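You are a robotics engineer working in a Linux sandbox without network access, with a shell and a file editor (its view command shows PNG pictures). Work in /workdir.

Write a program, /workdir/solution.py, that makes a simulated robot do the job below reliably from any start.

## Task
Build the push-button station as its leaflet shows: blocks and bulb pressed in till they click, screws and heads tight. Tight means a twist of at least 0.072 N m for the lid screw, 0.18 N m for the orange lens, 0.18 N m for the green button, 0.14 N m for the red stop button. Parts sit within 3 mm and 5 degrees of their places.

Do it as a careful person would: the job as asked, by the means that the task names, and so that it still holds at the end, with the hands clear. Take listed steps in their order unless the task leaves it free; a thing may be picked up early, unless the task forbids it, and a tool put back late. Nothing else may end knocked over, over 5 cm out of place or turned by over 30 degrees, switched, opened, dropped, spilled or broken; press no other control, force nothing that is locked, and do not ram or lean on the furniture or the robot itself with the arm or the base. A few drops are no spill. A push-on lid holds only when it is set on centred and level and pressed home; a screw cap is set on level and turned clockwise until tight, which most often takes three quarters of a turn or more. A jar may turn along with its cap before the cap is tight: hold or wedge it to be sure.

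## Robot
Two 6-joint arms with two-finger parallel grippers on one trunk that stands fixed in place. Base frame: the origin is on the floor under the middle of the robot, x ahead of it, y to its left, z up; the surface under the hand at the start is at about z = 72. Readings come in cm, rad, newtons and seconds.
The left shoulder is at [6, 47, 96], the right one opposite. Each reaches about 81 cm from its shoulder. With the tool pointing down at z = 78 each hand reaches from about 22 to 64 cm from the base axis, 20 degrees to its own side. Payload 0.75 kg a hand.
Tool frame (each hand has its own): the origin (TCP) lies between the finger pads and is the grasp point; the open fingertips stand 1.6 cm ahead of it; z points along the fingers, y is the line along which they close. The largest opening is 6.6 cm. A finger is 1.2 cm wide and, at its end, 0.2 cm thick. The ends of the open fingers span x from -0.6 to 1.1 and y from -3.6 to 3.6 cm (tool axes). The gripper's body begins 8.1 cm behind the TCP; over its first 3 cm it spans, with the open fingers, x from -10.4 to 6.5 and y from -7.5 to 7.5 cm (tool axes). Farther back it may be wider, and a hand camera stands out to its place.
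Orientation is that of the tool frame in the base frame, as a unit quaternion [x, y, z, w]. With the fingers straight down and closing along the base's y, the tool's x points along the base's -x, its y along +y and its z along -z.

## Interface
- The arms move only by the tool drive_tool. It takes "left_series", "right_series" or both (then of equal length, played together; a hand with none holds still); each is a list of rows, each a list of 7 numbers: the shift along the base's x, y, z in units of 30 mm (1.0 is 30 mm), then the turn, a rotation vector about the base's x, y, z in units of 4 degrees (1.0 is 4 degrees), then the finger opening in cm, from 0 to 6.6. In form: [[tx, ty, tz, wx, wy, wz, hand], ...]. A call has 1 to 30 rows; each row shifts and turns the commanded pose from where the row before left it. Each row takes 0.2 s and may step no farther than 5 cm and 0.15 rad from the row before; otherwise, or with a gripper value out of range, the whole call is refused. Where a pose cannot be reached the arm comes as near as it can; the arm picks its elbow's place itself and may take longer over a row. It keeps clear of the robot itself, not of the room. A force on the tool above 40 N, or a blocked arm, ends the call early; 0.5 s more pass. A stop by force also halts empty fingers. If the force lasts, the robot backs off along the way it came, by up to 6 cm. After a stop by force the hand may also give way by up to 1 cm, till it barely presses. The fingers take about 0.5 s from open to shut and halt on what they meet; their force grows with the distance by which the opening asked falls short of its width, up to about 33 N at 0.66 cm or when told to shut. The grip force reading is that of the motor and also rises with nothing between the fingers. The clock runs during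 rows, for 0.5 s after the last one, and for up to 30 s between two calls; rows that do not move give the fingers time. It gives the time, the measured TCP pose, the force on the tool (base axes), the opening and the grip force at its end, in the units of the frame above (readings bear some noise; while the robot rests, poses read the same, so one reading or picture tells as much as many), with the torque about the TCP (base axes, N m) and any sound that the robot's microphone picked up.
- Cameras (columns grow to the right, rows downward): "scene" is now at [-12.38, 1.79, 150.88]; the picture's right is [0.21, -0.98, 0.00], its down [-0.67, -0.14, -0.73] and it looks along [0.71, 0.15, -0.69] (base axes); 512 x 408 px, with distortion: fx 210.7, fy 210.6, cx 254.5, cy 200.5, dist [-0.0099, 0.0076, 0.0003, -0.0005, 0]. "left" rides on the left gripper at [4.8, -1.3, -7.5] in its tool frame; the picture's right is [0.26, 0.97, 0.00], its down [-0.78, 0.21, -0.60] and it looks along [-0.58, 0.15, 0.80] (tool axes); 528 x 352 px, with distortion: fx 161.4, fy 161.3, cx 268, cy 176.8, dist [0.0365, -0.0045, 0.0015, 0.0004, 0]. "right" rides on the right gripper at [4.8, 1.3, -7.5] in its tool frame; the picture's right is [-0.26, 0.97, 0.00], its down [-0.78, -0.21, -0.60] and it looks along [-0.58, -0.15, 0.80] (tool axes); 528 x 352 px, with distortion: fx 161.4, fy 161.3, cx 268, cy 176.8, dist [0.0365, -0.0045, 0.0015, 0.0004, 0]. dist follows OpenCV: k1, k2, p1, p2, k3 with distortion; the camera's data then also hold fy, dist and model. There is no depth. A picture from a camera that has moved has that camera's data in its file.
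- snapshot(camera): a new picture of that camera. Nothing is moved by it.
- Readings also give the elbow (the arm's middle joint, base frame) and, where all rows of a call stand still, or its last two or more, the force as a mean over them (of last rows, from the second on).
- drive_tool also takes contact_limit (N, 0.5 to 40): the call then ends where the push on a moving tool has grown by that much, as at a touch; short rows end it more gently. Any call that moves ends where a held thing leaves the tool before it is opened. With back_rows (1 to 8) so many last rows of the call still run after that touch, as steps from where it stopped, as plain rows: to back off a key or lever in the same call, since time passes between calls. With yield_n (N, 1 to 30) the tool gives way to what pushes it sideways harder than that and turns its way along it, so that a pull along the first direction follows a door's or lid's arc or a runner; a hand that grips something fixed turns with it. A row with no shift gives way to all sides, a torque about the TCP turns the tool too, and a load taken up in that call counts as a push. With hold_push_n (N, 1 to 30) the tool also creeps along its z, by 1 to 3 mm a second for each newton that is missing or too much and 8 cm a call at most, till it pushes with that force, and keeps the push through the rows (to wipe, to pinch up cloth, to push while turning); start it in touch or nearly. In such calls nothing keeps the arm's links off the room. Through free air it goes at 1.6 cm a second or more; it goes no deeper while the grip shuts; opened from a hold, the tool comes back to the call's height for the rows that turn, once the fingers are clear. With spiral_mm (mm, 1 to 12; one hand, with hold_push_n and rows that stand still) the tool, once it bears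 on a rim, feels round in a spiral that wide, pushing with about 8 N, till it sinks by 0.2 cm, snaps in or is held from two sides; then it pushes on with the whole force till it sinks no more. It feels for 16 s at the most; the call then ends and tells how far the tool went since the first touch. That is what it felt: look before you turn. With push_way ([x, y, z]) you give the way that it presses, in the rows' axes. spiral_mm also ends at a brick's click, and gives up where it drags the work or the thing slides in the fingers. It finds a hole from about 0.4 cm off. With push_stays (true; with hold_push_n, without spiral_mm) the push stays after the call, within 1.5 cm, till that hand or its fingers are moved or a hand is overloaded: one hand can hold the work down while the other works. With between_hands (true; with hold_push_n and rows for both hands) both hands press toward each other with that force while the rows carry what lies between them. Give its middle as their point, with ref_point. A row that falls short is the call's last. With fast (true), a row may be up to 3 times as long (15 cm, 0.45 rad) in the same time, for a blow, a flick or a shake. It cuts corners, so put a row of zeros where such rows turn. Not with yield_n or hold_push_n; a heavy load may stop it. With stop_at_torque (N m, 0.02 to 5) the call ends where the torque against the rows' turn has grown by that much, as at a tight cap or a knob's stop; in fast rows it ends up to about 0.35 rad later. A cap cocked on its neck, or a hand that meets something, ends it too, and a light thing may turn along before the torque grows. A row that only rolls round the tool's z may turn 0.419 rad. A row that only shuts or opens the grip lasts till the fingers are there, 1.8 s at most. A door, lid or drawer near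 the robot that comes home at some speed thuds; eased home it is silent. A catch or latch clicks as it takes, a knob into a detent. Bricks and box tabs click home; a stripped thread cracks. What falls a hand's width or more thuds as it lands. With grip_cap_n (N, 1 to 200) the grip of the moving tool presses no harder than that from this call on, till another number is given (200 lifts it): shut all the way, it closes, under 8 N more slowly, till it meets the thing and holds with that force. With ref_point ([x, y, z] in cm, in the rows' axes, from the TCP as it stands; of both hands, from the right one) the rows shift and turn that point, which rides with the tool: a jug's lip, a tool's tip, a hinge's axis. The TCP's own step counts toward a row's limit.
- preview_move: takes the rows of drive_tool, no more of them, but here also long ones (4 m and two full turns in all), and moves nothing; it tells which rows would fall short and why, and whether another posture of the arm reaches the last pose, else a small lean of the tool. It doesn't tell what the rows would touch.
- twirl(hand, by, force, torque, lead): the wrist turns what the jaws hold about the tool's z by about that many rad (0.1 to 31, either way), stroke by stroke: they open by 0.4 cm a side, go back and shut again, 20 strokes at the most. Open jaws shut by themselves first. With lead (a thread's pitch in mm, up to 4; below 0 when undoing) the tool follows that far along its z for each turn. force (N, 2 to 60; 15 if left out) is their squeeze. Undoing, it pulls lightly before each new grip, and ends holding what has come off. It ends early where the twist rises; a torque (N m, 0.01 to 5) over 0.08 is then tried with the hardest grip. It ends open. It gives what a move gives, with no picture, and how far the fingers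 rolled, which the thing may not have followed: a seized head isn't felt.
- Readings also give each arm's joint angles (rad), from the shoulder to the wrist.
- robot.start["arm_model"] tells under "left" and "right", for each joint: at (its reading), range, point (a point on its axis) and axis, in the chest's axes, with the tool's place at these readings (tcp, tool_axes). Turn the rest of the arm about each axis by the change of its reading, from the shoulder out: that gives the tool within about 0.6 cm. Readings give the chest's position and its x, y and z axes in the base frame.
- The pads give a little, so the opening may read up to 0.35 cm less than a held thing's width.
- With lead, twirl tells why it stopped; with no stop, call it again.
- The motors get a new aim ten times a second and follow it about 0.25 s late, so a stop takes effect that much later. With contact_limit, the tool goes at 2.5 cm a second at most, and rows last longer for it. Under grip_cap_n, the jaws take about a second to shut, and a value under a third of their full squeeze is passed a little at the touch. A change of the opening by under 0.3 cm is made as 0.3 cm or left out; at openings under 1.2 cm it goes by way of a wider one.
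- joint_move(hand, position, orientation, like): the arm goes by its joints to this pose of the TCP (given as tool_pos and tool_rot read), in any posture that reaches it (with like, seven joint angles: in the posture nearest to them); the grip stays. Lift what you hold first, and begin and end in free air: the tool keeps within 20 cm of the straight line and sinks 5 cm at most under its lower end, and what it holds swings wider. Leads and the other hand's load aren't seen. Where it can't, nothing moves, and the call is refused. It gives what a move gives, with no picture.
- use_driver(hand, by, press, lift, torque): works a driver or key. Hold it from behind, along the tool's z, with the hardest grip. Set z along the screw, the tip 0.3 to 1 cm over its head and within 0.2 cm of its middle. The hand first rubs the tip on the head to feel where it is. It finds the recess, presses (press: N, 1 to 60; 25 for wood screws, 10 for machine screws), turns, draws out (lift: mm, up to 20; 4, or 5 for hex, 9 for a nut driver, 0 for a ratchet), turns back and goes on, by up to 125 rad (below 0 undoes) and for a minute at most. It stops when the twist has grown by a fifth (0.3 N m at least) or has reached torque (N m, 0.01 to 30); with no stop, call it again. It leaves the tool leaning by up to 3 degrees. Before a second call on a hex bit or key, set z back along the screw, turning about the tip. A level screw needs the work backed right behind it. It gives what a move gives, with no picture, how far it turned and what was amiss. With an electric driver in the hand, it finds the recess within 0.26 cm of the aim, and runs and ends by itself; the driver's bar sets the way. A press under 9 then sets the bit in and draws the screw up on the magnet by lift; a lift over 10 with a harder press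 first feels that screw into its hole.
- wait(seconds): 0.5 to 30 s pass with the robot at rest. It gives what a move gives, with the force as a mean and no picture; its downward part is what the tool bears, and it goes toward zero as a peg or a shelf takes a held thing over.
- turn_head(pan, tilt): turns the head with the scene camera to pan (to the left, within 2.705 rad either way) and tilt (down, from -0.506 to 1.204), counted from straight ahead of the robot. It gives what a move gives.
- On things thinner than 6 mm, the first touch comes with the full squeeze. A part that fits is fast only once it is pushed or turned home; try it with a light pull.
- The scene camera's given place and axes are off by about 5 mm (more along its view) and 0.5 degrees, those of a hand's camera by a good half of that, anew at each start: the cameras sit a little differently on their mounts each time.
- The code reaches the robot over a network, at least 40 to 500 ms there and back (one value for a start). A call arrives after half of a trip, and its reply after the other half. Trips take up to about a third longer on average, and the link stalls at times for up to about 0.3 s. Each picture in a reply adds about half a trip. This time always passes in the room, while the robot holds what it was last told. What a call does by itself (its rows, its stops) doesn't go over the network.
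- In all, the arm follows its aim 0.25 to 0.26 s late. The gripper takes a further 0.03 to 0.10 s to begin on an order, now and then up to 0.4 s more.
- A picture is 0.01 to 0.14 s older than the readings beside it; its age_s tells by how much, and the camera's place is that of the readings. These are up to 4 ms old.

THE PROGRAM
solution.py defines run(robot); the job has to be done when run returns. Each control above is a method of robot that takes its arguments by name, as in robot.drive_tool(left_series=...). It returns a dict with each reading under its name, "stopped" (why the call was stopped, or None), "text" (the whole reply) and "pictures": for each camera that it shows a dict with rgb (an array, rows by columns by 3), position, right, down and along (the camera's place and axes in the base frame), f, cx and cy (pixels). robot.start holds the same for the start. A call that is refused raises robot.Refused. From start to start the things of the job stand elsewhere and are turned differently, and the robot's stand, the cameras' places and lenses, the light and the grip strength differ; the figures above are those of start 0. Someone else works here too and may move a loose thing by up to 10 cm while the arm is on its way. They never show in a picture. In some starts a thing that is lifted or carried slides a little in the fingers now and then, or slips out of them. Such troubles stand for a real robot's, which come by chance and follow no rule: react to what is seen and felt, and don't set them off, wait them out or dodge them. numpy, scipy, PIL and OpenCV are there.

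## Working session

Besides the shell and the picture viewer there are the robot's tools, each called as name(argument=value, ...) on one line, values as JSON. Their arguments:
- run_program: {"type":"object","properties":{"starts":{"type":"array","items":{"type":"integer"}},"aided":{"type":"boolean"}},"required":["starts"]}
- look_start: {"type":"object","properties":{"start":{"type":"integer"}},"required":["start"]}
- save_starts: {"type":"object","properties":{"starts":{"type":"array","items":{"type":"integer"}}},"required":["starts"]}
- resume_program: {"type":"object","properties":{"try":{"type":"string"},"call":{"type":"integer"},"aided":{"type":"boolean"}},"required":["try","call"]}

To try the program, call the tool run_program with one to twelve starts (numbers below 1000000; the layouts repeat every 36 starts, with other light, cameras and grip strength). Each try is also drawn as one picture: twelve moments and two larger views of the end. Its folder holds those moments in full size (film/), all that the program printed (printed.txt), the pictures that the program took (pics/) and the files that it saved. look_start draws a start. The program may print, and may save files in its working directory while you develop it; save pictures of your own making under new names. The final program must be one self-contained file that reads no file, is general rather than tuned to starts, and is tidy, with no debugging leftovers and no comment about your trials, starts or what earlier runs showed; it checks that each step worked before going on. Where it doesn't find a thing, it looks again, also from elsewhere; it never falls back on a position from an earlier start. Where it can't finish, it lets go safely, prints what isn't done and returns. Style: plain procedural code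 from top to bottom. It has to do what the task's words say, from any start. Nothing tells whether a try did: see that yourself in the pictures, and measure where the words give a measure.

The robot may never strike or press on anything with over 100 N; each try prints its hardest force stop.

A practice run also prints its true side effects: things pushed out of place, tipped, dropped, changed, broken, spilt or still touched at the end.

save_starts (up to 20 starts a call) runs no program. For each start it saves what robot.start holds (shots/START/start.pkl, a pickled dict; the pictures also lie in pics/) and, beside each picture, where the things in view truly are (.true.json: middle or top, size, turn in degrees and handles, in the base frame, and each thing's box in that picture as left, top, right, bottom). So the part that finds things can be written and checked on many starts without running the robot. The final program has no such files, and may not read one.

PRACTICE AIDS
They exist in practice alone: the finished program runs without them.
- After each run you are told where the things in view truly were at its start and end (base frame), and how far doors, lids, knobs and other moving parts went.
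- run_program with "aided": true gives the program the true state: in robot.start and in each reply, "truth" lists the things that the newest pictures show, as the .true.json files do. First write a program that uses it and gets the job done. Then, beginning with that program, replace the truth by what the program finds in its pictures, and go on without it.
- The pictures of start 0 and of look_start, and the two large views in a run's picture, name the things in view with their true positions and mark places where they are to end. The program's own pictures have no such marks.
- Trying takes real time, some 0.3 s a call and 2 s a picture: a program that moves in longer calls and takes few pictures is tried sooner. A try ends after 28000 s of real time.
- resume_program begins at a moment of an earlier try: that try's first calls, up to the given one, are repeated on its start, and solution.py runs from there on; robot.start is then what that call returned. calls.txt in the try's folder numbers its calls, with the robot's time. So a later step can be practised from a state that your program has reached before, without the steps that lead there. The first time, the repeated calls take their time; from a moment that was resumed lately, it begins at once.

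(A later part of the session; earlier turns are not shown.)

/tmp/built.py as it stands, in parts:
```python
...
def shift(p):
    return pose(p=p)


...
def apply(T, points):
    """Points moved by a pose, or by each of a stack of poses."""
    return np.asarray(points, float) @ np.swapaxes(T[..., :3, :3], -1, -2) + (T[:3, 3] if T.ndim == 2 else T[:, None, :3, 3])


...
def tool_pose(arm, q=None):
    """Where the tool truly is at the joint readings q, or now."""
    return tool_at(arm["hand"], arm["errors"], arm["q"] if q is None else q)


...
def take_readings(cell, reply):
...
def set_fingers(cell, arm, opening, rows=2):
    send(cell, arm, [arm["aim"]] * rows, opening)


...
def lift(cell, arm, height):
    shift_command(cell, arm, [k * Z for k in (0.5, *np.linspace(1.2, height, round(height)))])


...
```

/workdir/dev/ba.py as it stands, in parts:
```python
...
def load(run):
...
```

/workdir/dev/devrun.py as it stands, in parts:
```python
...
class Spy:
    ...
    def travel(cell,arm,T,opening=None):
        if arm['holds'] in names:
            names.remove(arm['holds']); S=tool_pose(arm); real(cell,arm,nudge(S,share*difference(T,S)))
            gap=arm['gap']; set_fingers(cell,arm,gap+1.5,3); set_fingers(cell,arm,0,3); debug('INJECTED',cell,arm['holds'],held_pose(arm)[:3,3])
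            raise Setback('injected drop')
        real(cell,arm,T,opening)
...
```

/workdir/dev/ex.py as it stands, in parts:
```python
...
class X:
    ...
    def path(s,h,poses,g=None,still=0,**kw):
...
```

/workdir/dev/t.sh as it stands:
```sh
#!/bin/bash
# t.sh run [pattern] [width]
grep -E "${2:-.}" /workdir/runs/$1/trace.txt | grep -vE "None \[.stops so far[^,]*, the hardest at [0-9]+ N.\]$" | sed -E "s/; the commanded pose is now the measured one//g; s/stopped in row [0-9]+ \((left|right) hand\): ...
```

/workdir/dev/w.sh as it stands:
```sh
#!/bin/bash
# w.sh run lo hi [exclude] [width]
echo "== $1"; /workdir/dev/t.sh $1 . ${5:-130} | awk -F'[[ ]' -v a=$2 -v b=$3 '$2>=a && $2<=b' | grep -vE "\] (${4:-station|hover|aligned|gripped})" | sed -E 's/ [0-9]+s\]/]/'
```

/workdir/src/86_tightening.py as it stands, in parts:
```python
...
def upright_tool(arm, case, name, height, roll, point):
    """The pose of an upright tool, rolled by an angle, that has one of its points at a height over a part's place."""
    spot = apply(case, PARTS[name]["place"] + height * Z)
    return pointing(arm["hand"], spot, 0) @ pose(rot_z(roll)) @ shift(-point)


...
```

View /workdir/v/a.png

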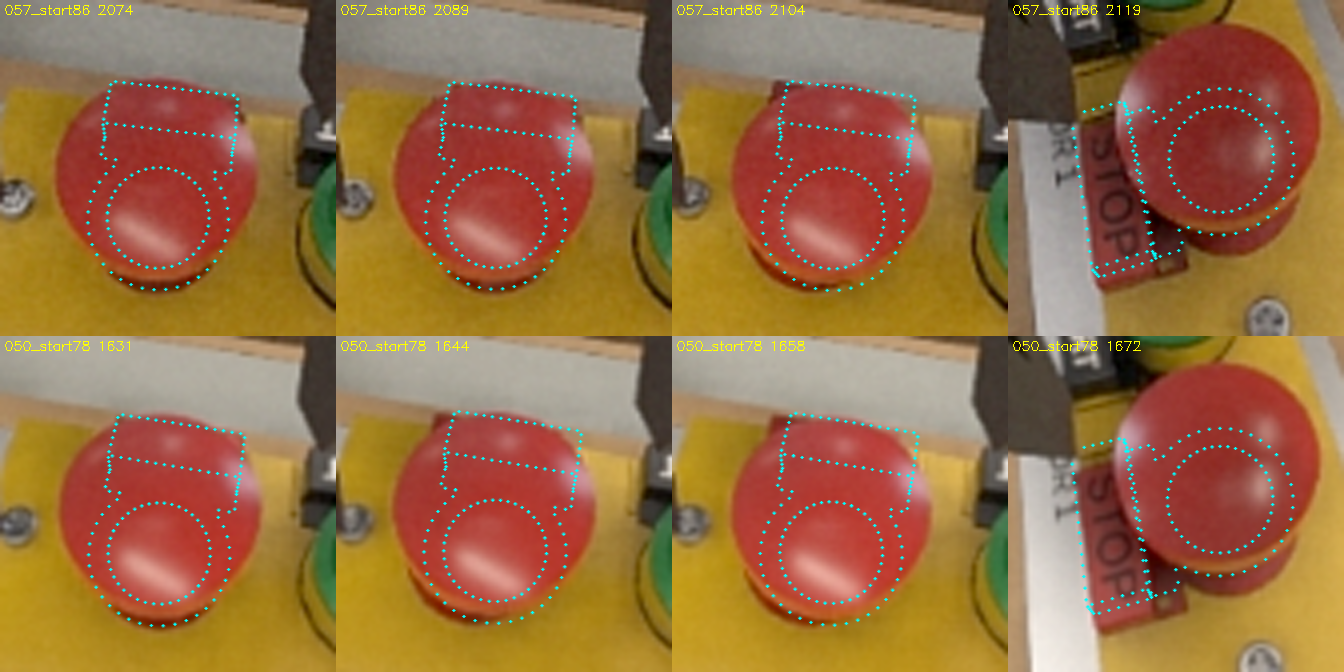

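```bash
cd /workdir; dev/w.sh 057_start86 2071 2120 "aligned|hand|the torque|gripped|turned" 140; dev/w.sh 050_start78 1629 1675 "aligned|hand|the torque|gripped|turned" 140; sed -n '1629,1645p' runs/050_start78/calls.txt | paste -sd' '; cat > solution.py <<'E'
import sys; sys.path.insert(0,'/workdir/dev')
from devrun import *
import devrun,base
def run(robot):
    cell=pickle.load(open('/workdir/runs/050_start78/dbg/1629_check_all.pkl','rb'))[1]; r=cell['robot']=Spy(robot,1638); take_readings(cell,robot.start)
    arm=cell['arms']['right']; name='red stop button'; cell['fitted'][name]=shift(PARTS[name]['place'])
    def show(tag):
        r.snapshot(camera='right'); t={t['name']:t for t in r.last['truth']}
        print(tag,[(n[:8],t[n]['centre'],t[n]['yaw'],t[n]['tilt']) for n in ('red legend plate',name,'station lid') if n in t],apply(tool_pose(arm),TIPS),arm['force'])
    print([t for t in robot.start.get('truth',[]) if t['name']=='red legend plate'])
    show('start'); arm['aim']=arm['q']+sag('right',arm['q']); arm['opening']=0
    set_fingers(cell,arm,4.96,3); show('opened'); lift(cell,arm,3.2); show('lifted')
    hold=name,1.85+FINGER_TIP,0,0.1*X
    travel(cell,arm,shift(3*Z)@upright_tool(arm,cell['poses']['case'],*hold)); show('back')
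E
```

```text
== 057_start86
[2071] station .72 [-.007 -.044 -.015 -.002 -.003 -.001]
[2071] station .761 [.015 -.024 .028 -.004 -.003 .001]
[2071] station .784 [-.004 .019 .025 .001 -.007 -.003]
[2071] check red stop button .75 [.105 .042 .295 .027 -.049 -.004]
[2074] station .712 [-.036 -.019 -.008 -.001 -.006 .003]
[2089] station .722 [-.072 -.097 .026 -.001 -.004 -.004]
[2104] station .744 [-.107 -.057 .023 -. -.003 -.009]
[2119] station .738 [.05 .001 .041 .001 -.007 -.001]
== 050_start78
[1629] station .689 [-.02 -.017 .068 -.001 .001 -.002]
[1629] station .721 [-.028 -.042 .06 -.005 .001 .002]
[1629] station .794 [.054 .01 .093 -.002 -.002 -.005]
[1629] check red stop button .731 [.03 .025 .297 .002 -.003 .01]
[1631] station .739 [-.071 .013 .068 -.001 -.002 .002]
[1644] station .756 [-.001 -.005 .088 -.001 -.002 .]
[1658] station .768 [.02 -.027 .109 -.001 -.003 -.001]
[1672] station .736 [.008 -.086 .101 -.002 -.003 -.002]
1629 2872.6 s snapshot 1630 2878.1 s drive_tool 1631 2878.2 s snapshot 1632 2880.5 s drive_tool 1633 2881.4 s drive_tool 1634 2882.2 s drive_tool 1635 2883.7 s drive_tool 1636 2884.9 s drive_tool 1637 2894.9 s drive_tool 1638 2895.0 s snapshot 1639 2896.1 s drive_tool 1640 2897.5 s drive_tool 1641 2899.0 s drive_tool 1642 2905.6 s drive_tool 1643 2908.7 s drive_tool 1644 2908.8 s snapshot 1645 2911.2 s drive_tool
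```

resume_program(try="050_start78", call=1638, aided=true)

```text
start 78: the program ran to its end; ended at 2905 s after 8 calls; force stops 0; side effects: none; picture: runs/058_start78/film.png
truly, at the start (base frame, cm): station lid middle [34.2, 8.2, 74.8], turned 104.0 degrees; white legend plate middle [58.2, 35.7, 73.4], turned -179.0 degrees; black legend plate middle [33.6, 21.9, 73.3], turned 130.0 degrees; red legend plate middle [46.3, 38.3, 72.9], turned 88.0 degrees; white lamp block middle [30.0, -11.0, 73.8], turned 126.0 degrees; green switch block middle [58.6, 14.0, 73.8], turned 77.0 degrees; red switch block middle [61.2, 9.6, 73.8], turned -8.0 degrees; pilot bulb middle [31.0, -5.6, 73.5], turned -25.0 degrees; lid screw middle [47.3, -16.8, 74.9], turned -90.0 degrees; lid screw middle [47.3, -21.2, 74.9], turned -90.0 degrees; orange lens middle [40.4, -15.4, 74.2], turned -74.0 degrees; green button middle [30.9, -26.9, 73.8], turned 63.0 degrees; red stop button middle [31.9, -18.2, 74.3], turned -168.0 degrees; red screwdriver middle [55.3, -24.5, 74.4], turned 90.0 degrees; button kit board middle [46.3, 0.0, 73.6], turned -90.0 degrees; station case middle [50.3, 0.0, 74.8], turned -90.0 degrees
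truly, at the end (base frame, cm): station lid middle [37.1, -11.8, 78.3], turned -90.0 degrees; white legend plate middle [36.4, -7.3, 79.7], turned -90.0 degrees; black legend plate middle [36.4, -11.8, 79.7], turned -89.0 degrees; red legend plate middle [36.4, -16.4, 79.7], turned -89.0 degrees; white lamp block middle [37.1, -7.3, 75.7], turned 91.0 degrees; green switch block middle [37.1, -11.9, 75.9], turned 90.0 degrees; red switch block middle [37.1, -16.5, 75.9], turned 89.0 degrees; pilot bulb middle [37.1, -7.3, 77.7], turned 96.0 degrees; lid screw middle [37.1, -19.7, 77.7], turned -95.0 degrees; lid screw middle [37.1, -4.1, 77.7], turned -87.0 degrees; orange lens middle [37.1, -7.2, 80.8], turned -65.0 degrees; green button middle [37.1, -11.8, 80.4], turned 38.0 degrees; red stop button middle [37.1, -16.4, 81.1], turned -132.0 degrees; station case middle [37.1, -11.9, 74.8], turned -90.0 degrees; button kit board middle [46.3, -0.2, 73.6], turned -90.0 degrees; red screwdriver middle [55.5, -24.6, 74.4], turned 90.0 degrees
[{'name': 'red legend plate', 'centre': [36.4, -16.4, 79.7], 'size': [3.1, 4.5, 0.9], 'yaw': -89.0, 'tilt': 0, 'foot_top_z': [79.3, 80.2]}]
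start [('red lege', [36.4, -16.4, 79.7], -89.0, 0), ('red stop', [37.1, -16.4, 81.1], -132.0, 0), ('station ', [37.1, -11.8, 78.3], -90.0, 0)] [ 36.7   -16.712  81.153] [-2.6  0.1  2.5]
opened [('red lege', [36.4, -16.4, 79.7], -89.0, 0), ('red stop', [37.1, -16.4, 81.1], -132.0, 0), ('station ', [37.1, -11.8, 78.3], -90.0, 0)] [ 36.664 -16.749  81.154] [-0.61 -0.5   0.74]
lifted [('red lege', [36.4, -16.4, 79.7], -89.0, 0), ('red stop', [37.1, -16.4, 81.1], -132.0, 0), ('station ', [37.1, -11.8, 78.3], -90.0, 0)] [ 36.368 -17.094  83.147] [ 0.4 -0.3 -2.1]
back [('red lege', [36.4, -16.4, 79.7], -89.0, 0), ('red stop', [37.1, -16.4, 81.1], -132.0, 0), ('station ', [37.1, -11.8, 78.3], -90.0, 0)] [ 36.637 -16.929  84.795] [-1.4 -2.7  0.3]
```

```bash
cd /workdir; ls runs/050_start78 | head -20; cat > solution.py <<'E'
import sys; sys.path.insert(0,'/workdir/dev')
from devrun import *
import devrun,base
def run(robot):
    cell=pickle.load(open('/workdir/runs/050_start78/dbg/1629_check_all.pkl','rb'))[1]; r=cell['robot']=Spy(robot,1638); take_readings(cell,robot.start)
    arm=cell['arms']['right']; name='red stop button'; cell['fitted'][name]=shift(PARTS[name]['place'])
    def show(tag):
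        r.snapshot(camera='right'); t={t['name']:t for t in r.last['truth']}
        print(tag,round(r.clock),[(t[n]['centre'],t[n]['yaw']) for n in ('red legend plate',name) if n in t],apply(tool_pose(arm),TIPS),arm['force'])
    show('start'); arm['aim']=arm['q']+sag('right',arm['q']); arm['opening']=4.96
    if robot.start['clock']<2897: set_fingers(cell,arm,4.96,3); show('opened')
    if robot.start['clock']<2898.5: lift(cell,arm,3.2); show('lifted')
    for roll in (2,1,0,-1,-2,-2.8):
        hold=name,1.85+FINGER_TIP,roll,0.1*X
        travel(cell,arm,shift(3*Z)@upright_tool(arm,cell['poses']['case'],*hold)); show(roll)
E
```

```text
calls.txt
ck
dbg
film
film.png
pics
printed.txt
solution.py
trace.txt
```

resume_program(try="050_start78", call=1640, aided=true)

```text
start 78: the program ran to its end; ended at 2921 s after 21 calls; force stops 0; side effects: none; picture: runs/059_start78/film.png
truly, at the start (base frame, cm): station lid middle [34.2, 8.2, 74.8], turned 104.0 degrees; white legend plate middle [58.2, 35.7, 73.4], turned -179.0 degrees; black legend plate middle [33.6, 21.9, 73.3], turned 130.0 degrees; red legend plate middle [46.3, 38.3, 72.9], turned 88.0 degrees; white lamp block middle [30.0, -11.0, 73.8], turned 126.0 degrees; green switch block middle [58.6, 14.0, 73.8], turned 77.0 degrees; red switch block middle [61.2, 9.6, 73.8], turned -8.0 degrees; pilot bulb middle [31.0, -5.6, 73.5], turned -25.0 degrees; lid screw middle [47.3, -16.8, 74.9], turned -90.0 degrees; lid screw middle [47.3, -21.2, 74.9], turned -90.0 degrees; orange lens middle [40.4, -15.4, 74.2], turned -74.0 degrees; green button middle [30.9, -26.9, 73.8], turned 63.0 degrees; red stop button middle [31.9, -18.2, 74.3], turned -168.0 degrees; red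 screwdriver middle [55.3, -24.5, 74.4], turned 90.0 degrees; button kit board middle [46.3, 0.0, 73.6], turned -90.0 degrees; station case middle [50.3, 0.0, 74.8], turned -90.0 degrees
truly, at the end (base frame, cm): station lid middle [37.1, -11.8, 78.3], turned -90.0 degrees; white legend plate middle [36.4, -7.3, 79.7], turned -90.0 degrees; black legend plate middle [36.4, -11.8, 79.7], turned -89.0 degrees; red legend plate middle [36.5, -16.8, 79.7], turned -88.0 degrees; lid screw middle [37.1, -19.7, 77.7], turned -95.0 degrees; lid screw middle [37.1, -4.1, 77.7], turned -87.0 degrees; orange lens middle [37.1, -7.2, 80.8], turned -65.0 degrees; green button middle [37.1, -11.8, 80.4], turned 38.0 degrees; red stop button middle [37.1, -16.4, 81.1], turned -132.0 degrees; station case middle [37.1, -11.9, 74.8], turned -90.0 degrees; button kit board middle [46.3, -0.2, 73.6], turned -90.0 degrees; red screwdriver middle [55.5, -24.6, 74.4], turned 90.0 degrees
start 2898 [([36.5, -16.8, 79.7], -88.0), ([37.1, -16.4, 81.1], -132.0)] [ 36.786 -16.626  81.161] [ 0.4   0.84 -0.24]
lifted 2899 [([36.5, -16.8, 79.7], -88.0), ([37.1, -16.4, 81.1], -132.0)] [ 36.568 -16.84   83.844] [ 0.1  0.6 -1.2]
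2 2902 [([36.5, -16.8, 79.7], -88.0), ([37.1, -16.4, 81.1], -132.0)] [ 36.577 -16.739  84.407] [-1.3  0.2 -1.4]
1 2906 [([36.5, -16.8, 79.7], -88.0), ([37.1, -16.4, 81.1], -132.0)] [ 36.672 -16.881  84.71 ] [-1.2 -1.4 -0.3]
0 2910 [([36.5, -16.8, 79.7], -88.0), ([37.1, -16.4, 81.1], -132.0)] [ 36.735 -16.971  84.473] [-1.4 -1.1  1.2]
-1 2914 [([36.5, -16.8, 79.7], -88.0), ([37.1, -16.4, 81.1], -132.0)] [ 36.726 -16.968  84.251] [1.2 1.5 0.4]
-2 2917 [([36.5, -16.8, 79.7], -88.0), ([37.1, -16.4, 81.1], -132.0)] [ 36.945 -16.9    84.11 ] [ 1.6  2.1 -0.5]
-2.8 2921 [([36.5, -16.8, 79.7], -88.0), ([37.1, -16.4, 81.1], -132.0)] [ 36.756 -16.797  84.091] [ 1.   1.8 -0.7]
```

```bash
cd /workdir; ls; wc -l src/*; ls dev; ls -d runs/* 2>/dev/null | tail -5; cat dev/devrun.py
```

```text
dev
pics
runs
shots
solution.py
src
src_old
start0
v
     9 src/00_head.py
   115 src/10_geometry.py
    86 src/20_shapes.py
    89 src/25_kit.py
    71 src/27_parts.py
   166 src/30_vision.py
   231 src/40_arm.py
    79 src/45_room.py
   223 src/50_survey.py
   312 src/60_finding.py
   133 src/70_planning.py
   183 src/80_handling.py
   227 src/85_fitting.py
    81 src/86_tightening.py
    97 src/87_station.py
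   144 src/88_driver.py
    75 src/90_run.py
  2321 total
__pycache__
a1.py
a2.py
a3.py
a4.py
a5.py
a6.py
a7.py
ba.py
base.py
build.py
c1.py
c2.py
cell_13.pkl
cell_24.pkl
cell_32.pkl
cov.py
d1.py
d1.sh
d2.py
d3.py
d4.py
d5.py
d6.py
d7.py
d8.py
devrun.py
dim.py
dims2.json
dims_new.json
e1.py
ed.py
ex.py
f1.py
f2.py
h1.py
h2.py
kin.py
l1.py
l2.py
m.py
m2.py
mc.py
mc2.py
mc3.py
mc4.py
mdl.py
mm.py
mont.py
ov.py
p1.py
p2.py
p3.py
p4.py
plates.py
probe.py
q1.py
q2.py
q3.py
q4.py
q5.py
q6.py
q7.py
q8.py
q9.py
r1.py
r2.py
rs.py
rs2.py
s.sh
s1.py
s10.py
s11.py
s12.py
s13.py
s2.py
s3.py
s4.py
s5.py
s6.py
s7.py
s8.py
s9.py
show.py
shp.py
stub.py
t.sh
tr.py
tr2.py
tr3.py
w.sh
w1.py
z1.py
runs/057_start93
runs/057_start94
runs/057_start95
runs/058_start78
runs/059_start78
"dev harness: logs calls, keeps views"
import base
from base import *
T0=os.times().elapsed
class Spy:
    def __init__(s,robot,n=0): s._r=robot; s.Refused=robot.Refused; s.start=robot.start; s.truth={}; s.f=open('trace.txt','w'); s.n=n; s.clock=0; s.note(robot.start); s.last=robot.start
    def note(s,r):
        for t in r.get('truth',[]): s.truth[t['name']+(str(round(t['centre'][1])) if t['name']=='lid screw' else '')]=t
        s.clock=r.get('clock',s.clock)
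    def __getattr__(s,name):
        def call(**kw):
            s.n+=1
            try: r=getattr(s._r,name)(**kw)
            except s.Refused as e: s.log('REFUSED',name,e); raise
            s.note(r); s.last=r
            notes=[l for l in r['text'].split('\n') if l and not l.startswith(('clock','left_','right_','chest','head pan','left joints','right joints','taken','truth'))]
            if notes or r.get('stopped'): s.log('NOTE',name,r.get('stopped'),notes)
            return r
        return call
    def log(s,*a): print(f'[{s.n} {s.clock:.0f}s]',*[round(float(x),3) if isinstance(x,(float,np.floating)) else x for x in a],file=s.f,flush=True)
def slim(v): return {k:x for k,x in v.items() if k not in('tone','tints','open')}
def debug(tag,cell,*a,dump=None,spy=None):
    r=cell['robot']
    if spy and 'truth' in r.start:
        r.snapshot(camera=spy['hand']); spot=cell['poses'][a[0]][:3,3]
        a=(*a,[(t['centre'][2],t['yaw']-r.truth['station case']['yaw']) for t in r.last['truth'] if np.linalg.norm((t['centre']-spot)[:2])<2.5 and t['name'][-4:]==a[0][-4:]])
    if a and isinstance(a[0],dict) and 'rgb' in a[0]:
        os.makedirs('dbg',exist_ok=True); v,sh,T=a[:3]; a=a[3:]
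        px=project(v,apply(T,sh['edges'][:,:3]))[0].clip(0,(528,352)); c=(px.min(0)+px.max(0))/2; h=int(np.ptp(px,axis=0).max()/2+14)
        im=draw(v,[(sh,T)],sc=max(1,round(200/h)),crop=(c,h)); im=cv2.resize(im,(360,360),interpolation=cv2.INTER_AREA)
        cv2.putText(im,f'{r.n} {tag}',(4,14),0,0.5,(0,255,255),1); cv2.imwrite(f'dbg/{r.n:04d}_{tag}.png',im)
        pickle.dump((slim(v),T),open(f'dbg/{r.n:04d}_{tag}.pkl','wb'))
    if dump: os.makedirs('dbg',exist_ok=True); pickle.dump(([slim(v) for v in dump],{k:v for k,v in cell.items() if k!='robot'},a,r.truth),open(f'dbg/{r.n:04d}_{tag}_all.pkl','wb'))
    r.log(tag,*a)
base.debug=debug
def checkpoint(cell,tag=''):
    r=cell['robot']; os.makedirs('ck',exist_ok=True); pickle.dump({k:v for k,v in cell.items() if k!='robot'},open(f'ck/{r.n}.pkl','wb')); r.log('CHECKPOINT',tag,'cpu %.0f real %.0f'%(time.process_time(),os.times().elapsed-T0))
base.checkpoint=checkpoint
def begin(robot,ck=None):
    if robot.start['clock']>0:
        start=os.getcwd().split('_')[-1]; best=None
        for f in sorted(glob.glob(f'/workdir/runs/*_{start}/ck/*.pkl')):
            run=os.path.dirname(os.path.dirname(f)); n=int(os.path.basename(f)[:-4])
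            if not os.path.exists(run+'/calls.txt'): continue
            t=[float(l.split()[1]) for l in open(run+'/calls.txt') if l.split()[0]==str(n)]
            if t and (best is None or abs(t[0]-robot.start['clock'])<=best[0]): best=(abs(t[0]-robot.start['clock']),f,n)
        cell=pickle.load(open(best[1],'rb')); cell['robot']=Spy(robot,best[2]); cell['robot'].log('RESUMED',best); return cell
    return new_cell(Spy(robot))
def whole(robot,steps=None,upto=None,tries=3,step=None,goon=None):
    cell=begin(robot)
    if step is not None: cell['step']=step
    steps=steps or list_steps(); cell.setdefault('step',0); base.print=lambda *a:None
    while cell['step']<len(steps[:upto]):
        w,*a=steps[cell['step']]; checkpoint(cell,w)
        if not attempt(cell,*a,tries=tries): 
            print('FAILED',w); debug('FAILED',cell,w)
            later=[k for k,s in enumerate(steps) if s[0]==goon and k>cell['step']]
            if not later: break
            attempt(cell,free_hands); cell['step']=later[0]-1
        cell['step']+=1
    attempt(cell,stand_clear,tries=2); checkpoint(cell,'end'); return cell
def start_no(): return int(os.getcwd().split('start')[-1].split('_')[0])
def inject(names,share=0.5):
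    "opens the fingers part way through the first travel with each of these parts"
    names=list(names); real=base.travel
    def travel(cell,arm,T,opening=None):
        if arm['holds'] in names:
            names.remove(arm['holds']); S=tool_pose(arm); real(cell,arm,nudge(S,share*difference(T,S)))
            gap=arm['gap']; set_fingers(cell,arm,gap+1.5,3); set_fingers(cell,arm,0,3); debug('INJECTED',cell,arm['holds'],held_pose(arm)[:3,3])
            raise Setback('injected drop')
        real(cell,arm,T,opening)
    base.travel=travel
def midway(robot,lost=True):
    "a resume between checkpoints"
    cell=begin(robot); take_readings(cell,robot.start); cell['lost']=lost
    for arm in cell['arms'].values(): arm.update(aim=arm['q'].copy(),opening=arm['gap'])
    globals()['begin']=lambda r:cell
    return cell
```

```bash
cd /workdir; cat src/00_head.py src/25_kit.py src/27_parts.py src/40_arm.py
```

```text
"""Builds the push-button station: blocks, bulb, lid, screws, legend plates and heads, in the leaflet's order."""

from itertools import product
from math import acos, atan2, cos, hypot, pi, radians, sin

import cv2
import numpy as np
from scipy.spatial import ConvexHull
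from scipy.spatial.transform import Rotation
# ---------------------------------------------------------------- the kit and the gripper (cm)
# Each part has its origin in the middle of its foot, z up and x away from the robot, as it sits in the station.

TABLE, BOARD_TOP = 72.0, 72.9
PITCH, SCREW_SPAN, SEAT_FLOOR, CASE_TOP, LID_TOP, COLLAR_TOP, TOWER_TOP = 4.6, 7.8, 1.1, 3.46, 2.88, 3.86, 3.28
RING, SHANK, SCREW_LENGTH = 0.18, 3.62, 3.98


def block_shape(*extras):
    outline = [(-1.89, 0), (1.89, 0), (1.89, 2.14), (0.89, 2.14), (0.89, TOWER_TOP), (-0.89, TOWER_TOP),
               (-0.89, 2.14), (-1.89, 2.14)]
    return join(moved(prism(outline, (-0.89, 0.89)), pose(rot_x(pi / 2))),
                filler((-1.89, 1.89), (-0.89, 0.89), (0, 2.14)), filler((-0.89, 0.89), (-0.89, 0.89), (2, TOWER_TOP)),
                *extras)


def case_shape():
    shapes = [box((-5.44, 5.44), (-11.44, 11.44), (0, 0.63), 0.5), filler((-1, 1), (8.8, 10.6), (0.8, 3)),
              filler((-2.3, 2.3), (-6.7, 6.7), (0, 1.45)), prism(rectangle((-2.9, 2.9), (-8.8, 8.8)), (0.63, CASE_TOP), 0.5)]
    for side in (1, -1):
        shapes += [filler((2.3 * side, 2.9 * side), (-6.7, 6.7), (0, 3.85)),
                   filler((-2.9, 2.9), (6.7 * side, 8.8 * side), (0, CASE_TOP)),
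                   filler((-2, 2), (6.4 * side, 6.7 * side), (3.2, 3.85)),
                   marking(circle(0, SCREW_SPAN * side, 0.28, 10), CASE_TOP)]
    for y in (-PITCH, 0, PITCH):
        shapes += [marking(rectangle((-a, a), (y - b, y + b)), 1.53, 0.4) for a, b in ((1.92, 0.95), (2.17, 1.19))]
    return join(*shapes)


def lid_shape():
    collar = join(lathe([(1.09, LID_TOP), (1.09, COLLAR_TOP)], (0,), 24, 0.3), marking(circle(0, 0, 0.76), COLLAR_TOP))
    return join(box((-2.9, 2.9), (-8.8, 8.8), (0, LID_TOP), 0.5),
                *[moved(collar, shift(y * Y)) for y in (-PITCH, 0, PITCH)],
                *[marking(circle(0, y, 0.29, 10), LID_TOP) for y in (-SCREW_SPAN, SCREW_SPAN)])


def plate_shape():
    rim, bore = circle(0, 0, 1.56, 40), circle(0, 0, 1.13, 40)
    ring = [hull([(*line[k - j], z) for line in (rim, bore) for j in (0, 2, 4) for z in (0, RING)]) for k in range(0, 40, 4)]
    return join(box((-2.89, -1.76), (-1.53, 1.53), (0, 0.84), 0.2), filler((-1.76, -1.2), (-1.53, 1.53), (0, 0.14)), *ring,
                marking(rim[-15:] + rim[:16], RING, closed=False), marking(bore, RING),
                *[marking([(-1.2, 1.05 * side), (-1.2, 1.53 * side), (-1.76, 1.53 * side)], 0.14, 0.2, False)
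                  for side in (1, -1)])


def fingers(gap):
    return join(*[moved(FINGER, np.diag([1.0, side, 1, 1]) @ shift(gap / 2 * Y)) for side in (1, -1)])


BOARD = join(marking(rectangle((-16.4, 16.4), (-36.88, 36.88)), 0, 1.0), filler((-16.5, 16.5), (-37, 37), (-0.9, -0.01)),
             box((-0.48, 2.5), (-23, -15), (0, 2.38), 0.5))
CASE, LID, PLATE = case_shape(), lid_shape(), plate_shape()
RIBS = join(*[marking([(-2.7, y + aside), (-1.4, y + aside)], LID_TOP + 0.05, closed=False)
              for y in (-PITCH, 0, PITCH) for aside in (-1.72, 1.72)])
SWITCH_BLOCK = block_shape(box((-0.29, 0.29), (-0.29, 0.29), (TOWER_TOP, 3.78)))
LAMP_BLOCK = block_shape(marking(circle(0, 0, 0.49, 16), TOWER_TOP))
BULB = join(lathe([(0.6, 1.05), (0.59, 2.13), (0.36, 2.56)], (0, 2), 24), lathe([(0.44, 0), (0.44, 1.05)], (), 24))
SCREW = join(lathe([(0.42, SHANK), (0.42, 3.9), (0.35, SCREW_LENGTH)], (), 24), lathe([(0.23, 0), (0.23, SHANK)], (), 16))
LENS = join(lathe([(1.46, 1.18), (1.43, 2.04), (0.9, 2.55), (0.3, 2.7)], (0,)), lathe([(1.48, 0), (1.48, 1.18)]))
GREEN_BUTTON = join(lathe([(1.5, 1.12), (1.5, 1.45)], (0,)), lathe([(1.1, 1.45), (1.1, 1.84)], (1,)),
                    lathe([(1.5, 0), (1.5, 1.12)]))
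STOP_BUTTON = join(lathe([(1.48, 1.53), (1.88, 1.74), (1.88, 2.46), (1.3, 2.8), (0.3, 2.88)], (0,)),
                   lathe([(1.48, 0), (1.48, 1.53)]))
SCREWDRIVER = join(lathe([(0.68, 10.2), (1.12, 10.5), (1.32, 11.0), (1.26, 12.72)], (3,), 24, 0.3),
                   lathe([(1.65, 18.9), (1.6, 19.65), (1.2, 20.2), (0.5, 20.4)], (0,), 24, 0.3),
                   lathe([(1.26, 12.72), (1.55, 14.3), (1.62, 15.5), (1.65, 18.9)], (), 24, 0.5),
                   lathe([(0.05, 0), (0.2, 0.35), (0.21, 1.45)], (), 12), lathe([(0.25, 1.45), (0.25, 10.2)], (), 12, 0.4))

SCREW_HOLES = np.array([(1, -16.8, 3), (1, -21.2, 3)])
BULB_HOLDER = filler((-7.5, -4.5), (15.7, 18.7), (0, 0.8))
LABEL = filler((-16.3, -14.8), (-5.8, 5.8), (-0.2, 0.1))
LEAFLET = moved(marking(rectangle((0, 30), (-21, 21)), 0, 1.0), pose(rot_y(radians(-60)), 0.5 * Z))
EASEL = join(*[filler((x - 0.5, 19), (-21.5, 21.5), (0, min(1.75 * x + 5, 27))) for x in np.arange(0, 15, 2.5)])
DECK = filler((-20, 19), (-62, 62), (TABLE, 83.4))
DRIVER_BAY = filler((4, 30), (-55, -12), (0, 1))
FIXTURES = join(BOARD, BULB_HOLDER, LABEL)

PAD_X, FINGER_TIP = 0.32, 1.6
FINGER_LINES = [((0.81, 0, 1.6), (-0.17, 0, 1.6)), ((-0.17, -0.01, 1.6), (-2.52, 0.646, -4.986)),
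                ((0.825, 0.227, 1.587), (1.828, 2.365, -3.386)), ((0.214, 0.206, -0.224), (0.984, 0.622, -4.282)),
                ((-1.643, 0.729, -5.591), (1.649, 0.757, -5.576))]
FINGER = join({"edges": np.vstack([edge_rows(a, b, X, -X, 1, 0.12) for a, b in FINGER_LINES]), "solids": []},
              hull([(0.9, -0.06, 1.66), (-0.27, -0.06, 1.66), (0.9, 0.28, 1.66), (-0.27, 0.28, 1.66), (2.15, 0.5, -4),
                    (1.95, 2.55, -3.7), (-2.75, 0.62, -5.4), (-2.5, 2.7, -5.4), (-1.9, 2.5, -3.6), (2, 0.65, -5.6)]),
              hull([(x, y, z) for x, z in ((1.9, -3.7), (2.8, -4.6), (2.85, -5.4), (2.2, -7.5), (-2.2, -7.5), (-2.6, -5.4))
                    for y in (0.55, 2.8)]))
RAIL = filler((-2, 1.5), (-8, 8), (-9, -6.7))
MOUNT = {"left": pose(rot_z(radians(75.16)) @ rot_x(radians(-36.62)), (4.93, -1.35, -7.43)),
         "right": pose(rot_z(radians(104.84)) @ rot_x(radians(-36.64)), (4.86, 1.16, -7.48))}
# ---------------------------------------------------------------- the parts

def kind(shape, tinted, rests, turns, entry, proud, grips, steady=2, bites=(0.5, 0.28)):
    """A kind of part.

    tinted: how many of its solids carry its colour. rests: the sides that it can rest on, each as its own upward
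    direction; it may be put down on the first steady ones. turns: in how many turns it looks the same.
    entry: how high over its place it meets the rim. proud: how high it may stand before it is pressed or screwed home.
    grips: for each the middle, the closing axis, the width and a cost. bites: how far the fingertips reach past that middle.
    """
    corners = np.vstack([corners for corners, _ in shape["solids"]])
    middle = (corners.min(0) + corners.max(0)) / 2
    return {"shape": shape, "paint": [(solid[0], k < tinted) for k, solid in enumerate(shape["solids"])],
            "rests": unit(rests), "steady": steady, "turns": turns, "entry": entry, "proud": proud, "grips": grips,
            "corners": corners, "middle": middle, "radius": np.linalg.norm(corners - middle, axis=1).max(),
            "bites": bites, "creep": 0.11, "lying height": 0.55 * np.ptp(corners, axis=0).min()}


def block_kind(shape, height):
    grips = [((0, 0, 2.95), X, 1.78, 0), ((0, 0, 2.3), Y, 1.78, 0), ((0, 0, 1.2), Y, 1.78, 0.2), ((0, 0, 1.2), X, 3.78, 0.2),
             ((1.75, 0, 1.07), Z, 2.14, 0.8), ((1.55, 0, 1.07), Z, 2.14, 0.7), ((0, 0, height / 2), Z, height, 0.5)]
    for side in (1, -1):
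        diagonals = [((1.89, 0, 0), (-1.89, 0, 2.14)), ((1.89, 0, 0), (-0.89, 0, TOWER_TOP)), ((1.89, 0.89, 1.2), (-1.89, -0.89, 1.2))]
        grips += [((a + b) / 2, unit(a - b), np.linalg.norm(a - b) - 0.1, 3) for a, b in np.multiply(diagonals, (side, 1, 1))]
    return {**kind(shape, 2, [Z, Y, X], 2, 0.43, 0.24, grips), "margin": 0.2}


def head_kind(shape, tinted, height, width, lean):
    head = kind(shape, tinted, [Z, X + lean * Z, -Z], ROUND, 0.8, 0.45, [((0, 0, height), Y, width, 0)])
    head["paint"].append((np.c_[circle(0, 0, 1.05, 12), np.zeros(12)], True))
    return head


ROUND = 24
LAMP, SWITCH = block_kind(LAMP_BLOCK, TOWER_TOP), block_kind(SWITCH_BLOCK, 3.78)
PILOT_BULB = kind(BULB, 1, [X, Z], ROUND, 0.85, 0.66, [((0, 0, 1.75), Y, 1.18, 0)], 1)
COVER = kind(LID, 1, [Z], 1, 0.39, 0.05, [((0, 0, 3.6), axis, 2.18, 0) for axis in (X, Y)])
LID_SCREW = kind(SCREW, 2, [X + 0.055 * Z], ROUND, SHANK, 0.8, [((0, 0, 3.8), Y, 0.86, 0), ((0.18, 0, 3.62), Y, 0.86, 1)])
LEGEND = kind(PLATE, 12, [Z, X, -Z - 0.2 * X], 1, 0.98, 0.1,
              [((-2.33, 0, 0.7), Y, 3.06, 0), ((-2.33, 0, 0.2), Y, 3.06, 0.2)]
              + [((-2.33, y, 0.8), X, 1.13, 0.5 + abs(y)) for y in (-1, 0, 1)])
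GREY_LEGEND = {**LEGEND, "paint": LEGEND["paint"] + [(np.c_[rectangle((-2.7, -1.95), (-1.4, 1.4)), [0.85] * 4], False)]}
FACE = CASE_TOP + LID_TOP

KIT = {
    "white lamp block": {**LAMP, "colour": "white", "place": (0, PITCH, SEAT_FLOOR)},
    "green switch block": {**SWITCH, "colour": "green", "place": (0, 0, SEAT_FLOOR)},
    "red switch block": {**SWITCH, "colour": "red", "place": (0, -PITCH, SEAT_FLOOR)},
    "bulb": {**PILOT_BULB, "colour": "cream", "place": (0, PITCH, SEAT_FLOOR + TOWER_TOP - 0.85)},
    "lid": {**COVER, "colour": "yellow", "place": (0, 0, CASE_TOP)},
    "right screw": {**LID_SCREW, "colour": "steel", "place": (0, -SCREW_SPAN, FACE - SHANK)},
    "left screw": {**LID_SCREW, "colour": "steel", "place": (0, SCREW_SPAN, FACE - SHANK)},
    "black plate": {**GREY_LEGEND, "colour": "black", "place": (0, 0, FACE)},
    "white plate": {**GREY_LEGEND, "colour": "white", "place": (0, PITCH, FACE)},
    "red plate": {**LEGEND, "colour": "red", "place": (0, -PITCH, FACE)},
    "green button": {**head_kind(GREEN_BUTTON, 2, 0.9, 3.0, 0), "colour": "green", "place": (0, 0, FACE + RING)},
    "orange lens": {**head_kind(LENS, 1, 1.2, 2.96, 0), "colour": "orange", "place": (0, PITCH, FACE + RING)},
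    "red stop button": {**head_kind(STOP_BUTTON, 1, 2.1, 3.76, 0.23), "colour": "red", "place": (0, -PITCH, FACE + RING)},
}
DRIVER = kind(SCREWDRIVER, 2, [X + 0.059 * Z], ROUND, 0.3, 0, [((0, 0, 17), Y, 3.27, 0)], bites=(1.2,))
PARTS = {**KIT, "screwdriver": {**DRIVER, "colour": "red", "creep": 0.25}}
SCREWS, PLATES = ["right screw", "left screw"], ["black plate", "white plate", "red plate"]
USUAL_SPOTS = {"right screw": SCREW_HOLES, "left screw": SCREW_HOLES, "screwdriver": [(9, -24.5, 1.2)]}
SNAPS = ["white lamp block", "green switch block", "red switch block", "bulb"]

# For what is screwed in: the twist that is asked for, the height of the fingertips over the foot, and the width there.
HEADS = {"green button": (0.18, 0.95, 3.0), "orange lens": (0.18, 1.0, 2.96), "red stop button": (0.14, 1.85, 3.76)}
THREADS = {**HEADS, **dict.fromkeys(SCREWS, (0.072, 3.72, 0.86))}

STATION = {"shape": join(CASE, *[moved(part["shape"], shift(part["place"])) for part in KIT.values()]),
           "bites": (0.5, 0.28), "grips": [((0, y, 2.6), X, 5.8, 0) for y in (-7, 7)]}
# ---------------------------------------------------------------- the arms: readings, errors and fine motion
# An arm's "errors" are the shift (3) and tilt (2) of its base, its joint offsets (6) and its camera's offset (6).

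ERROR_SPREAD = np.r_[0.5, 0.5, 0.4, np.radians([0.5, 0.5, 0.8, 0.7, 0.7, 3, 3, 3]), 0.3, 0.3, 0.5, np.radians([0.3] * 3)]
FRICTION = np.array([5.2, 12, 7, 2, 3, 5]) / 1000
SAG = np.array([0, 0.40, 0.52, 0.8, 1.0, 0]) / 1000
STIFFNESS = np.array([43, 250, 227, 78, 60, 10.4])


class Setback(Exception):
    """A step did not work and has to be begun again."""


def new_arm(hand):
    return {"hand": hand, "errors": np.zeros(17), "play": np.zeros(6), "opening": 6.6, "aim": None,
            "holds": None, "in hand": None, "as gripped": None, "shunned": []}


def base_of(hand, errors):
    return shift(shoulder(hand) + errors[:3]) @ pose(rot([*errors[3:5], 0])) @ shift(-shoulder(hand))


def tool_at(hand, errors, q):
    return base_of(hand, errors) @ forward(hand, q + errors[5:11])


def camera_at(hand, errors, q):
    return tool_at(hand, errors, q) @ nudge(MOUNT[hand], errors[11:17])


def tool_pose(arm, q=None):
    """Where the tool truly is at the joint readings q, or now."""
    return tool_at(arm["hand"], arm["errors"], arm["q"] if q is None else q)


def readings_for(arm, T):
    """The joint readings at which the tool truly is at T."""
    return joints_for(arm["hand"], inverse(base_of(arm["hand"], arm["errors"])) @ T) - arm["errors"][5:11]


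def blend(hand, angles, T):
    """Joint angles from two noisy readings of them: the angles themselves and a tool pose."""
    trust = 1 / np.r_[[0.012] * 3, [0.0008] * 3]
    rows = np.vstack([jacobian(hand, angles) * trust[:, None], np.eye(6) / 0.0005])
    return angles + np.linalg.lstsq(rows, np.r_[difference(T, forward(hand, angles)) * trust, np.zeros(6)], rcond=None)[0]


def take_readings(cell, reply):
    for hand, arm in cell["arms"].items():
        T = pose(Rotation.from_quat(reply[hand + "_tool_rot"]).as_matrix(), reply[hand + "_tool_pos"])
        arm["q"] = blend(hand, np.array(reply[hand + "_joint angles"])[[0, 1, 3, 4, 5, 6]], T)
        arm["gap"] = reply[hand + "_finger_gap"]
        arm["force"] = np.array(reply.get(hand + "_mean force", reply[hand + "_wrist_force"]), float)
        arm["moment"] = np.array(reply[hand + "_moment"], float)
    cell["clicks"] += sum("snap" in line or "click" in line for line in reply["text"].split("\n") if line.startswith("heard"))


def rows_between(hand, start, end):
    """Rows that follow the straight line between two sets of joint angles."""
    roll_only = np.abs(end - start)[:5].max() < 1e-6
    count = 1
    while True:
        poses = [forward(hand, start + (end - start) * k / count) for k in range(count + 1)]
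        steps = np.array([difference(b, a) for a, b in zip(poses, poses[1:])])
        excess = max(np.linalg.norm(steps[:, :3], axis=1).max() / 4.0,
                     np.linalg.norm(steps[:, 3:], axis=1).max() / (0.4 if roll_only else 0.145))
        if excess <= 1:
            return np.c_[steps[:, :3] / 3, np.degrees(steps[:, 3:]) / 4].tolist()
        count = max(count + 1, int(count * excess))


def drive(cell, arm, aims, opening=None, **limits):
    """Sends the motors through the joint aims. Returns why the arm stopped early, or None."""
    hand, rows = arm["hand"], []
    if opening is not None:
        arm["opening"] = float(np.clip(opening, 0, 6.6))
    for aim in aims:
        rows += [row + [arm["opening"]] for row in rows_between(hand, arm["aim"], aim)]
        arm["aim"] = aim
    for first in range(0, len(rows), 30):
        reply = cell["robot"].drive_tool(**{hand + "_series": rows[first:first + 30]}, **limits)
        take_readings(cell, reply)
        stop = reply["stopped"] or ("out of reach" if "out of reach" in reply["text"] else None)
        if stop:
            arm["aim"] = arm["q"]
            return stop
    return None


def drive_loosely(cell, arm, way, count, **limits):
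    """Shifts the commanded pose several times by a way, and leaves it to the robot how the joints follow."""
    rows = [[*(way / 3).tolist(), 0, 0, 0, arm["opening"]]] * count
    take_readings(cell, cell["robot"].drive_tool(**{arm["hand"] + "_series": rows}, **limits))
    arm["aim"] = arm["q"]


def wrist_flips(q):
    """Whether the wrist is so straight or so far twisted that it may flip over."""
    return q[4] < 0.12 or abs(q[3]) > 2.5


def sag(hand, q):
    """What has to be added to joint aims to bear the arm's own weight."""
    T, axes, points = arm_chain(hand, q)
    return SAG * (axes * np.cross(apply(T, (0.6, 0, -10.5)) - points, Z)).sum(1)


def synchronise(cell, arm):
    """In free air: gives the motors an aim that is known exactly, where the arm is. A wrist that flips is set right."""
    aim = arm["q"] + sag(arm["hand"], arm["q"])
    if wrist_flips(aim):
        aim = np.r_[aim[:3] - 0.15 * Y, 0, 0.4, 0]
    T = forward(arm["hand"], aim)
    try:
        reply = cell["robot"].joint_move(hand=arm["hand"], position=T[:3, 3].tolist(), like=np.insert(aim, 2, 0).tolist(),
                                         orientation=Rotation.from_matrix(T[:3, :3]).as_quat().tolist())
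    except cell["robot"].Refused:
        arm["aim"] = arm["q"] if arm["aim"] is None else arm["aim"]
        return
    take_readings(cell, reply)
    arm["aim"] = arm["q"] if reply["stopped"] else aim


def send(cell, arm, aims, opening=None):
    stop = drive(cell, arm, aims, opening)
    if stop:
        raise Setback(f"the {arm['hand']} arm stopped: {stop}")


def aims_along(arm, path, push):
    """The joint aims that take an arm through a path of joint readings, against its weight and its friction, as it pushes."""
    aims = []
    for before, q in zip([arm["q"], *path], path):
        arm["play"] = np.clip(arm["play"] + (q - before) / FRICTION, -1, 1)
        aims.append(q + sag(arm["hand"], q) + FRICTION * arm["play"] + bearing(arm, push, q))
    return aims


def follow(cell, arm, path, opening=None, push=np.zeros(3)):
    send(cell, arm, aims_along(arm, path, push), opening)


def glide(cell, arm, T):
    """Takes the tool to T along a straight line, to within some millimetres."""
    start = tool_pose(arm)
    step = difference(T, start)
    count = int(np.linalg.norm(step[:3]) / 1.5 + np.linalg.norm(step[3:]) / 0.14) + 1
    follow(cell, arm, [readings_for(arm, nudge(start, step * (k + 1) / count)) for k in range(count)])


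def shift_command(cell, arm, ways, opening=None):
    """Shifts the commanded pose by each of the ways, all counted from where it is now."""
    command = forward(arm["hand"], arm["aim"])
    send(cell, arm, [joints_for(arm["hand"], shift(way) @ command) for way in ways], opening)


def relax(cell, arm):
    """Takes the strain off the arm, so that it does not spring aside as the fingers open."""
    send(cell, arm, [arm["q"] + sag(arm["hand"], arm["q"])] * 2)
    arm["play"] = np.zeros(6)


def set_fingers(cell, arm, opening, rows=2):
    send(cell, arm, [arm["aim"]] * rows, opening)


def align(cell, arm, T, point, tolerance, up=Z):
    """In free air: comes down onto T again and again, till a point of the tool is over its place.

    Friction and the coarse steps of the motors spoil small corrections. So each try comes the same way,
    from above and from one side, with the same commanded orientation. Returns by how much the point is off.
    """
    hand, q = arm["hand"], readings_for(arm, T)
    if wrist_flips(q) or wrist_flips(readings_for(arm, shift(2.2 * up) @ T)):
        raise Setback(f"the {hand} wrist would flip")
    aside = unit(np.cross(Z, T[:3, 3] - shoulder(hand)))
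    rates = np.linalg.solve(jacobian(hand, q), np.c_[np.r_[-up, 0, 0, 0], np.r_[-aside, 0, 0, 0]])
    side = 1 if rates[0, 0] * rates[0, 1] >= 0 else -1
    play = (rates @ (1.5, 0.7 * side) / FRICTION).clip(-1, 1)
    command = forward(hand, q + sag(hand, q) + FRICTION * play)
    ways = [2.0 * up, 2.2 * up + 0.8 * side * aside, 2.2 * up + 0.8 * side * aside] + [k * up for k in (2.0, 1.2, 0.7, 0.3, 0)]
    for tries in range(10):
        send(cell, arm, [joints_for(hand, shift(way) @ command) for way in ways])
        arm["play"] = play
        miss = apply(tool_pose(arm), point) - apply(T, point)
        if np.linalg.norm(miss - (miss @ up) * up) < tolerance * (1 + tries / 8) and -0.15 < miss @ up < 0.3:
            break
        if miss @ up > 0.3 and arm["force"] @ up > 14:
            raise Setback(f"the {hand} hand has met something on its way down")
        command = shift(-miss * max(1 - 0.2 * tries, 0.5)) @ command
    return miss


def bears(arm):
    return arm["force"][2] > 4


def lower(cell, arm, point, goal, up=Z, give=0.45, gently=False):
    """Comes down till a point of the tool is level with the goal, or till it bears on something.

    Returns how high above the goal it has stayed.
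    """
    height, lost = (apply(tool_pose(arm), point) - goal) @ up, 0
    for _ in range(25):
        if height < 0.06 or lost > give or (gently and bears(arm)):
            break
        step = np.clip(0.7 * height, 0.14, 0.2 if gently else 0.25 if lost > 0.15 else 0.45)
        shift_command(cell, arm, [-step * up])
        before, height = height, (apply(tool_pose(arm), point) - goal) @ up
        lost = max(0, lost + step - 1.3 * (before - height))
    return height


def bearing(arm, force, q=None):
    """What has to be added to the joint aims for the tool to exert a force (N), at the joint readings q or now."""
    return jacobian(arm["hand"], arm["q"] if q is None else q)[:3].T @ force / 100 / STIFFNESS


def photograph(cell, arm):
    hand = arm["hand"]
    view = view_of(cell["robot"].snapshot(camera=hand)["pictures"][hand])
    view.update(hand=hand, gap=arm["gap"], q=blend(hand, arm["q"], view["camera"] @ inverse(MOUNT[hand])))
    return place_view(view, arm["errors"])


def place_view(view, errors):
    """Puts a hand's picture, and the fingers in it, where they truly were."""
    view["tool"] = tool_at(view["hand"], errors, view["q"])
    view["camera"] = camera_at(view["hand"], errors, view["q"])
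    view["solids"] = moved(join(fingers(view["gap"]), RAIL), view["tool"])["solids"]
    return view
```

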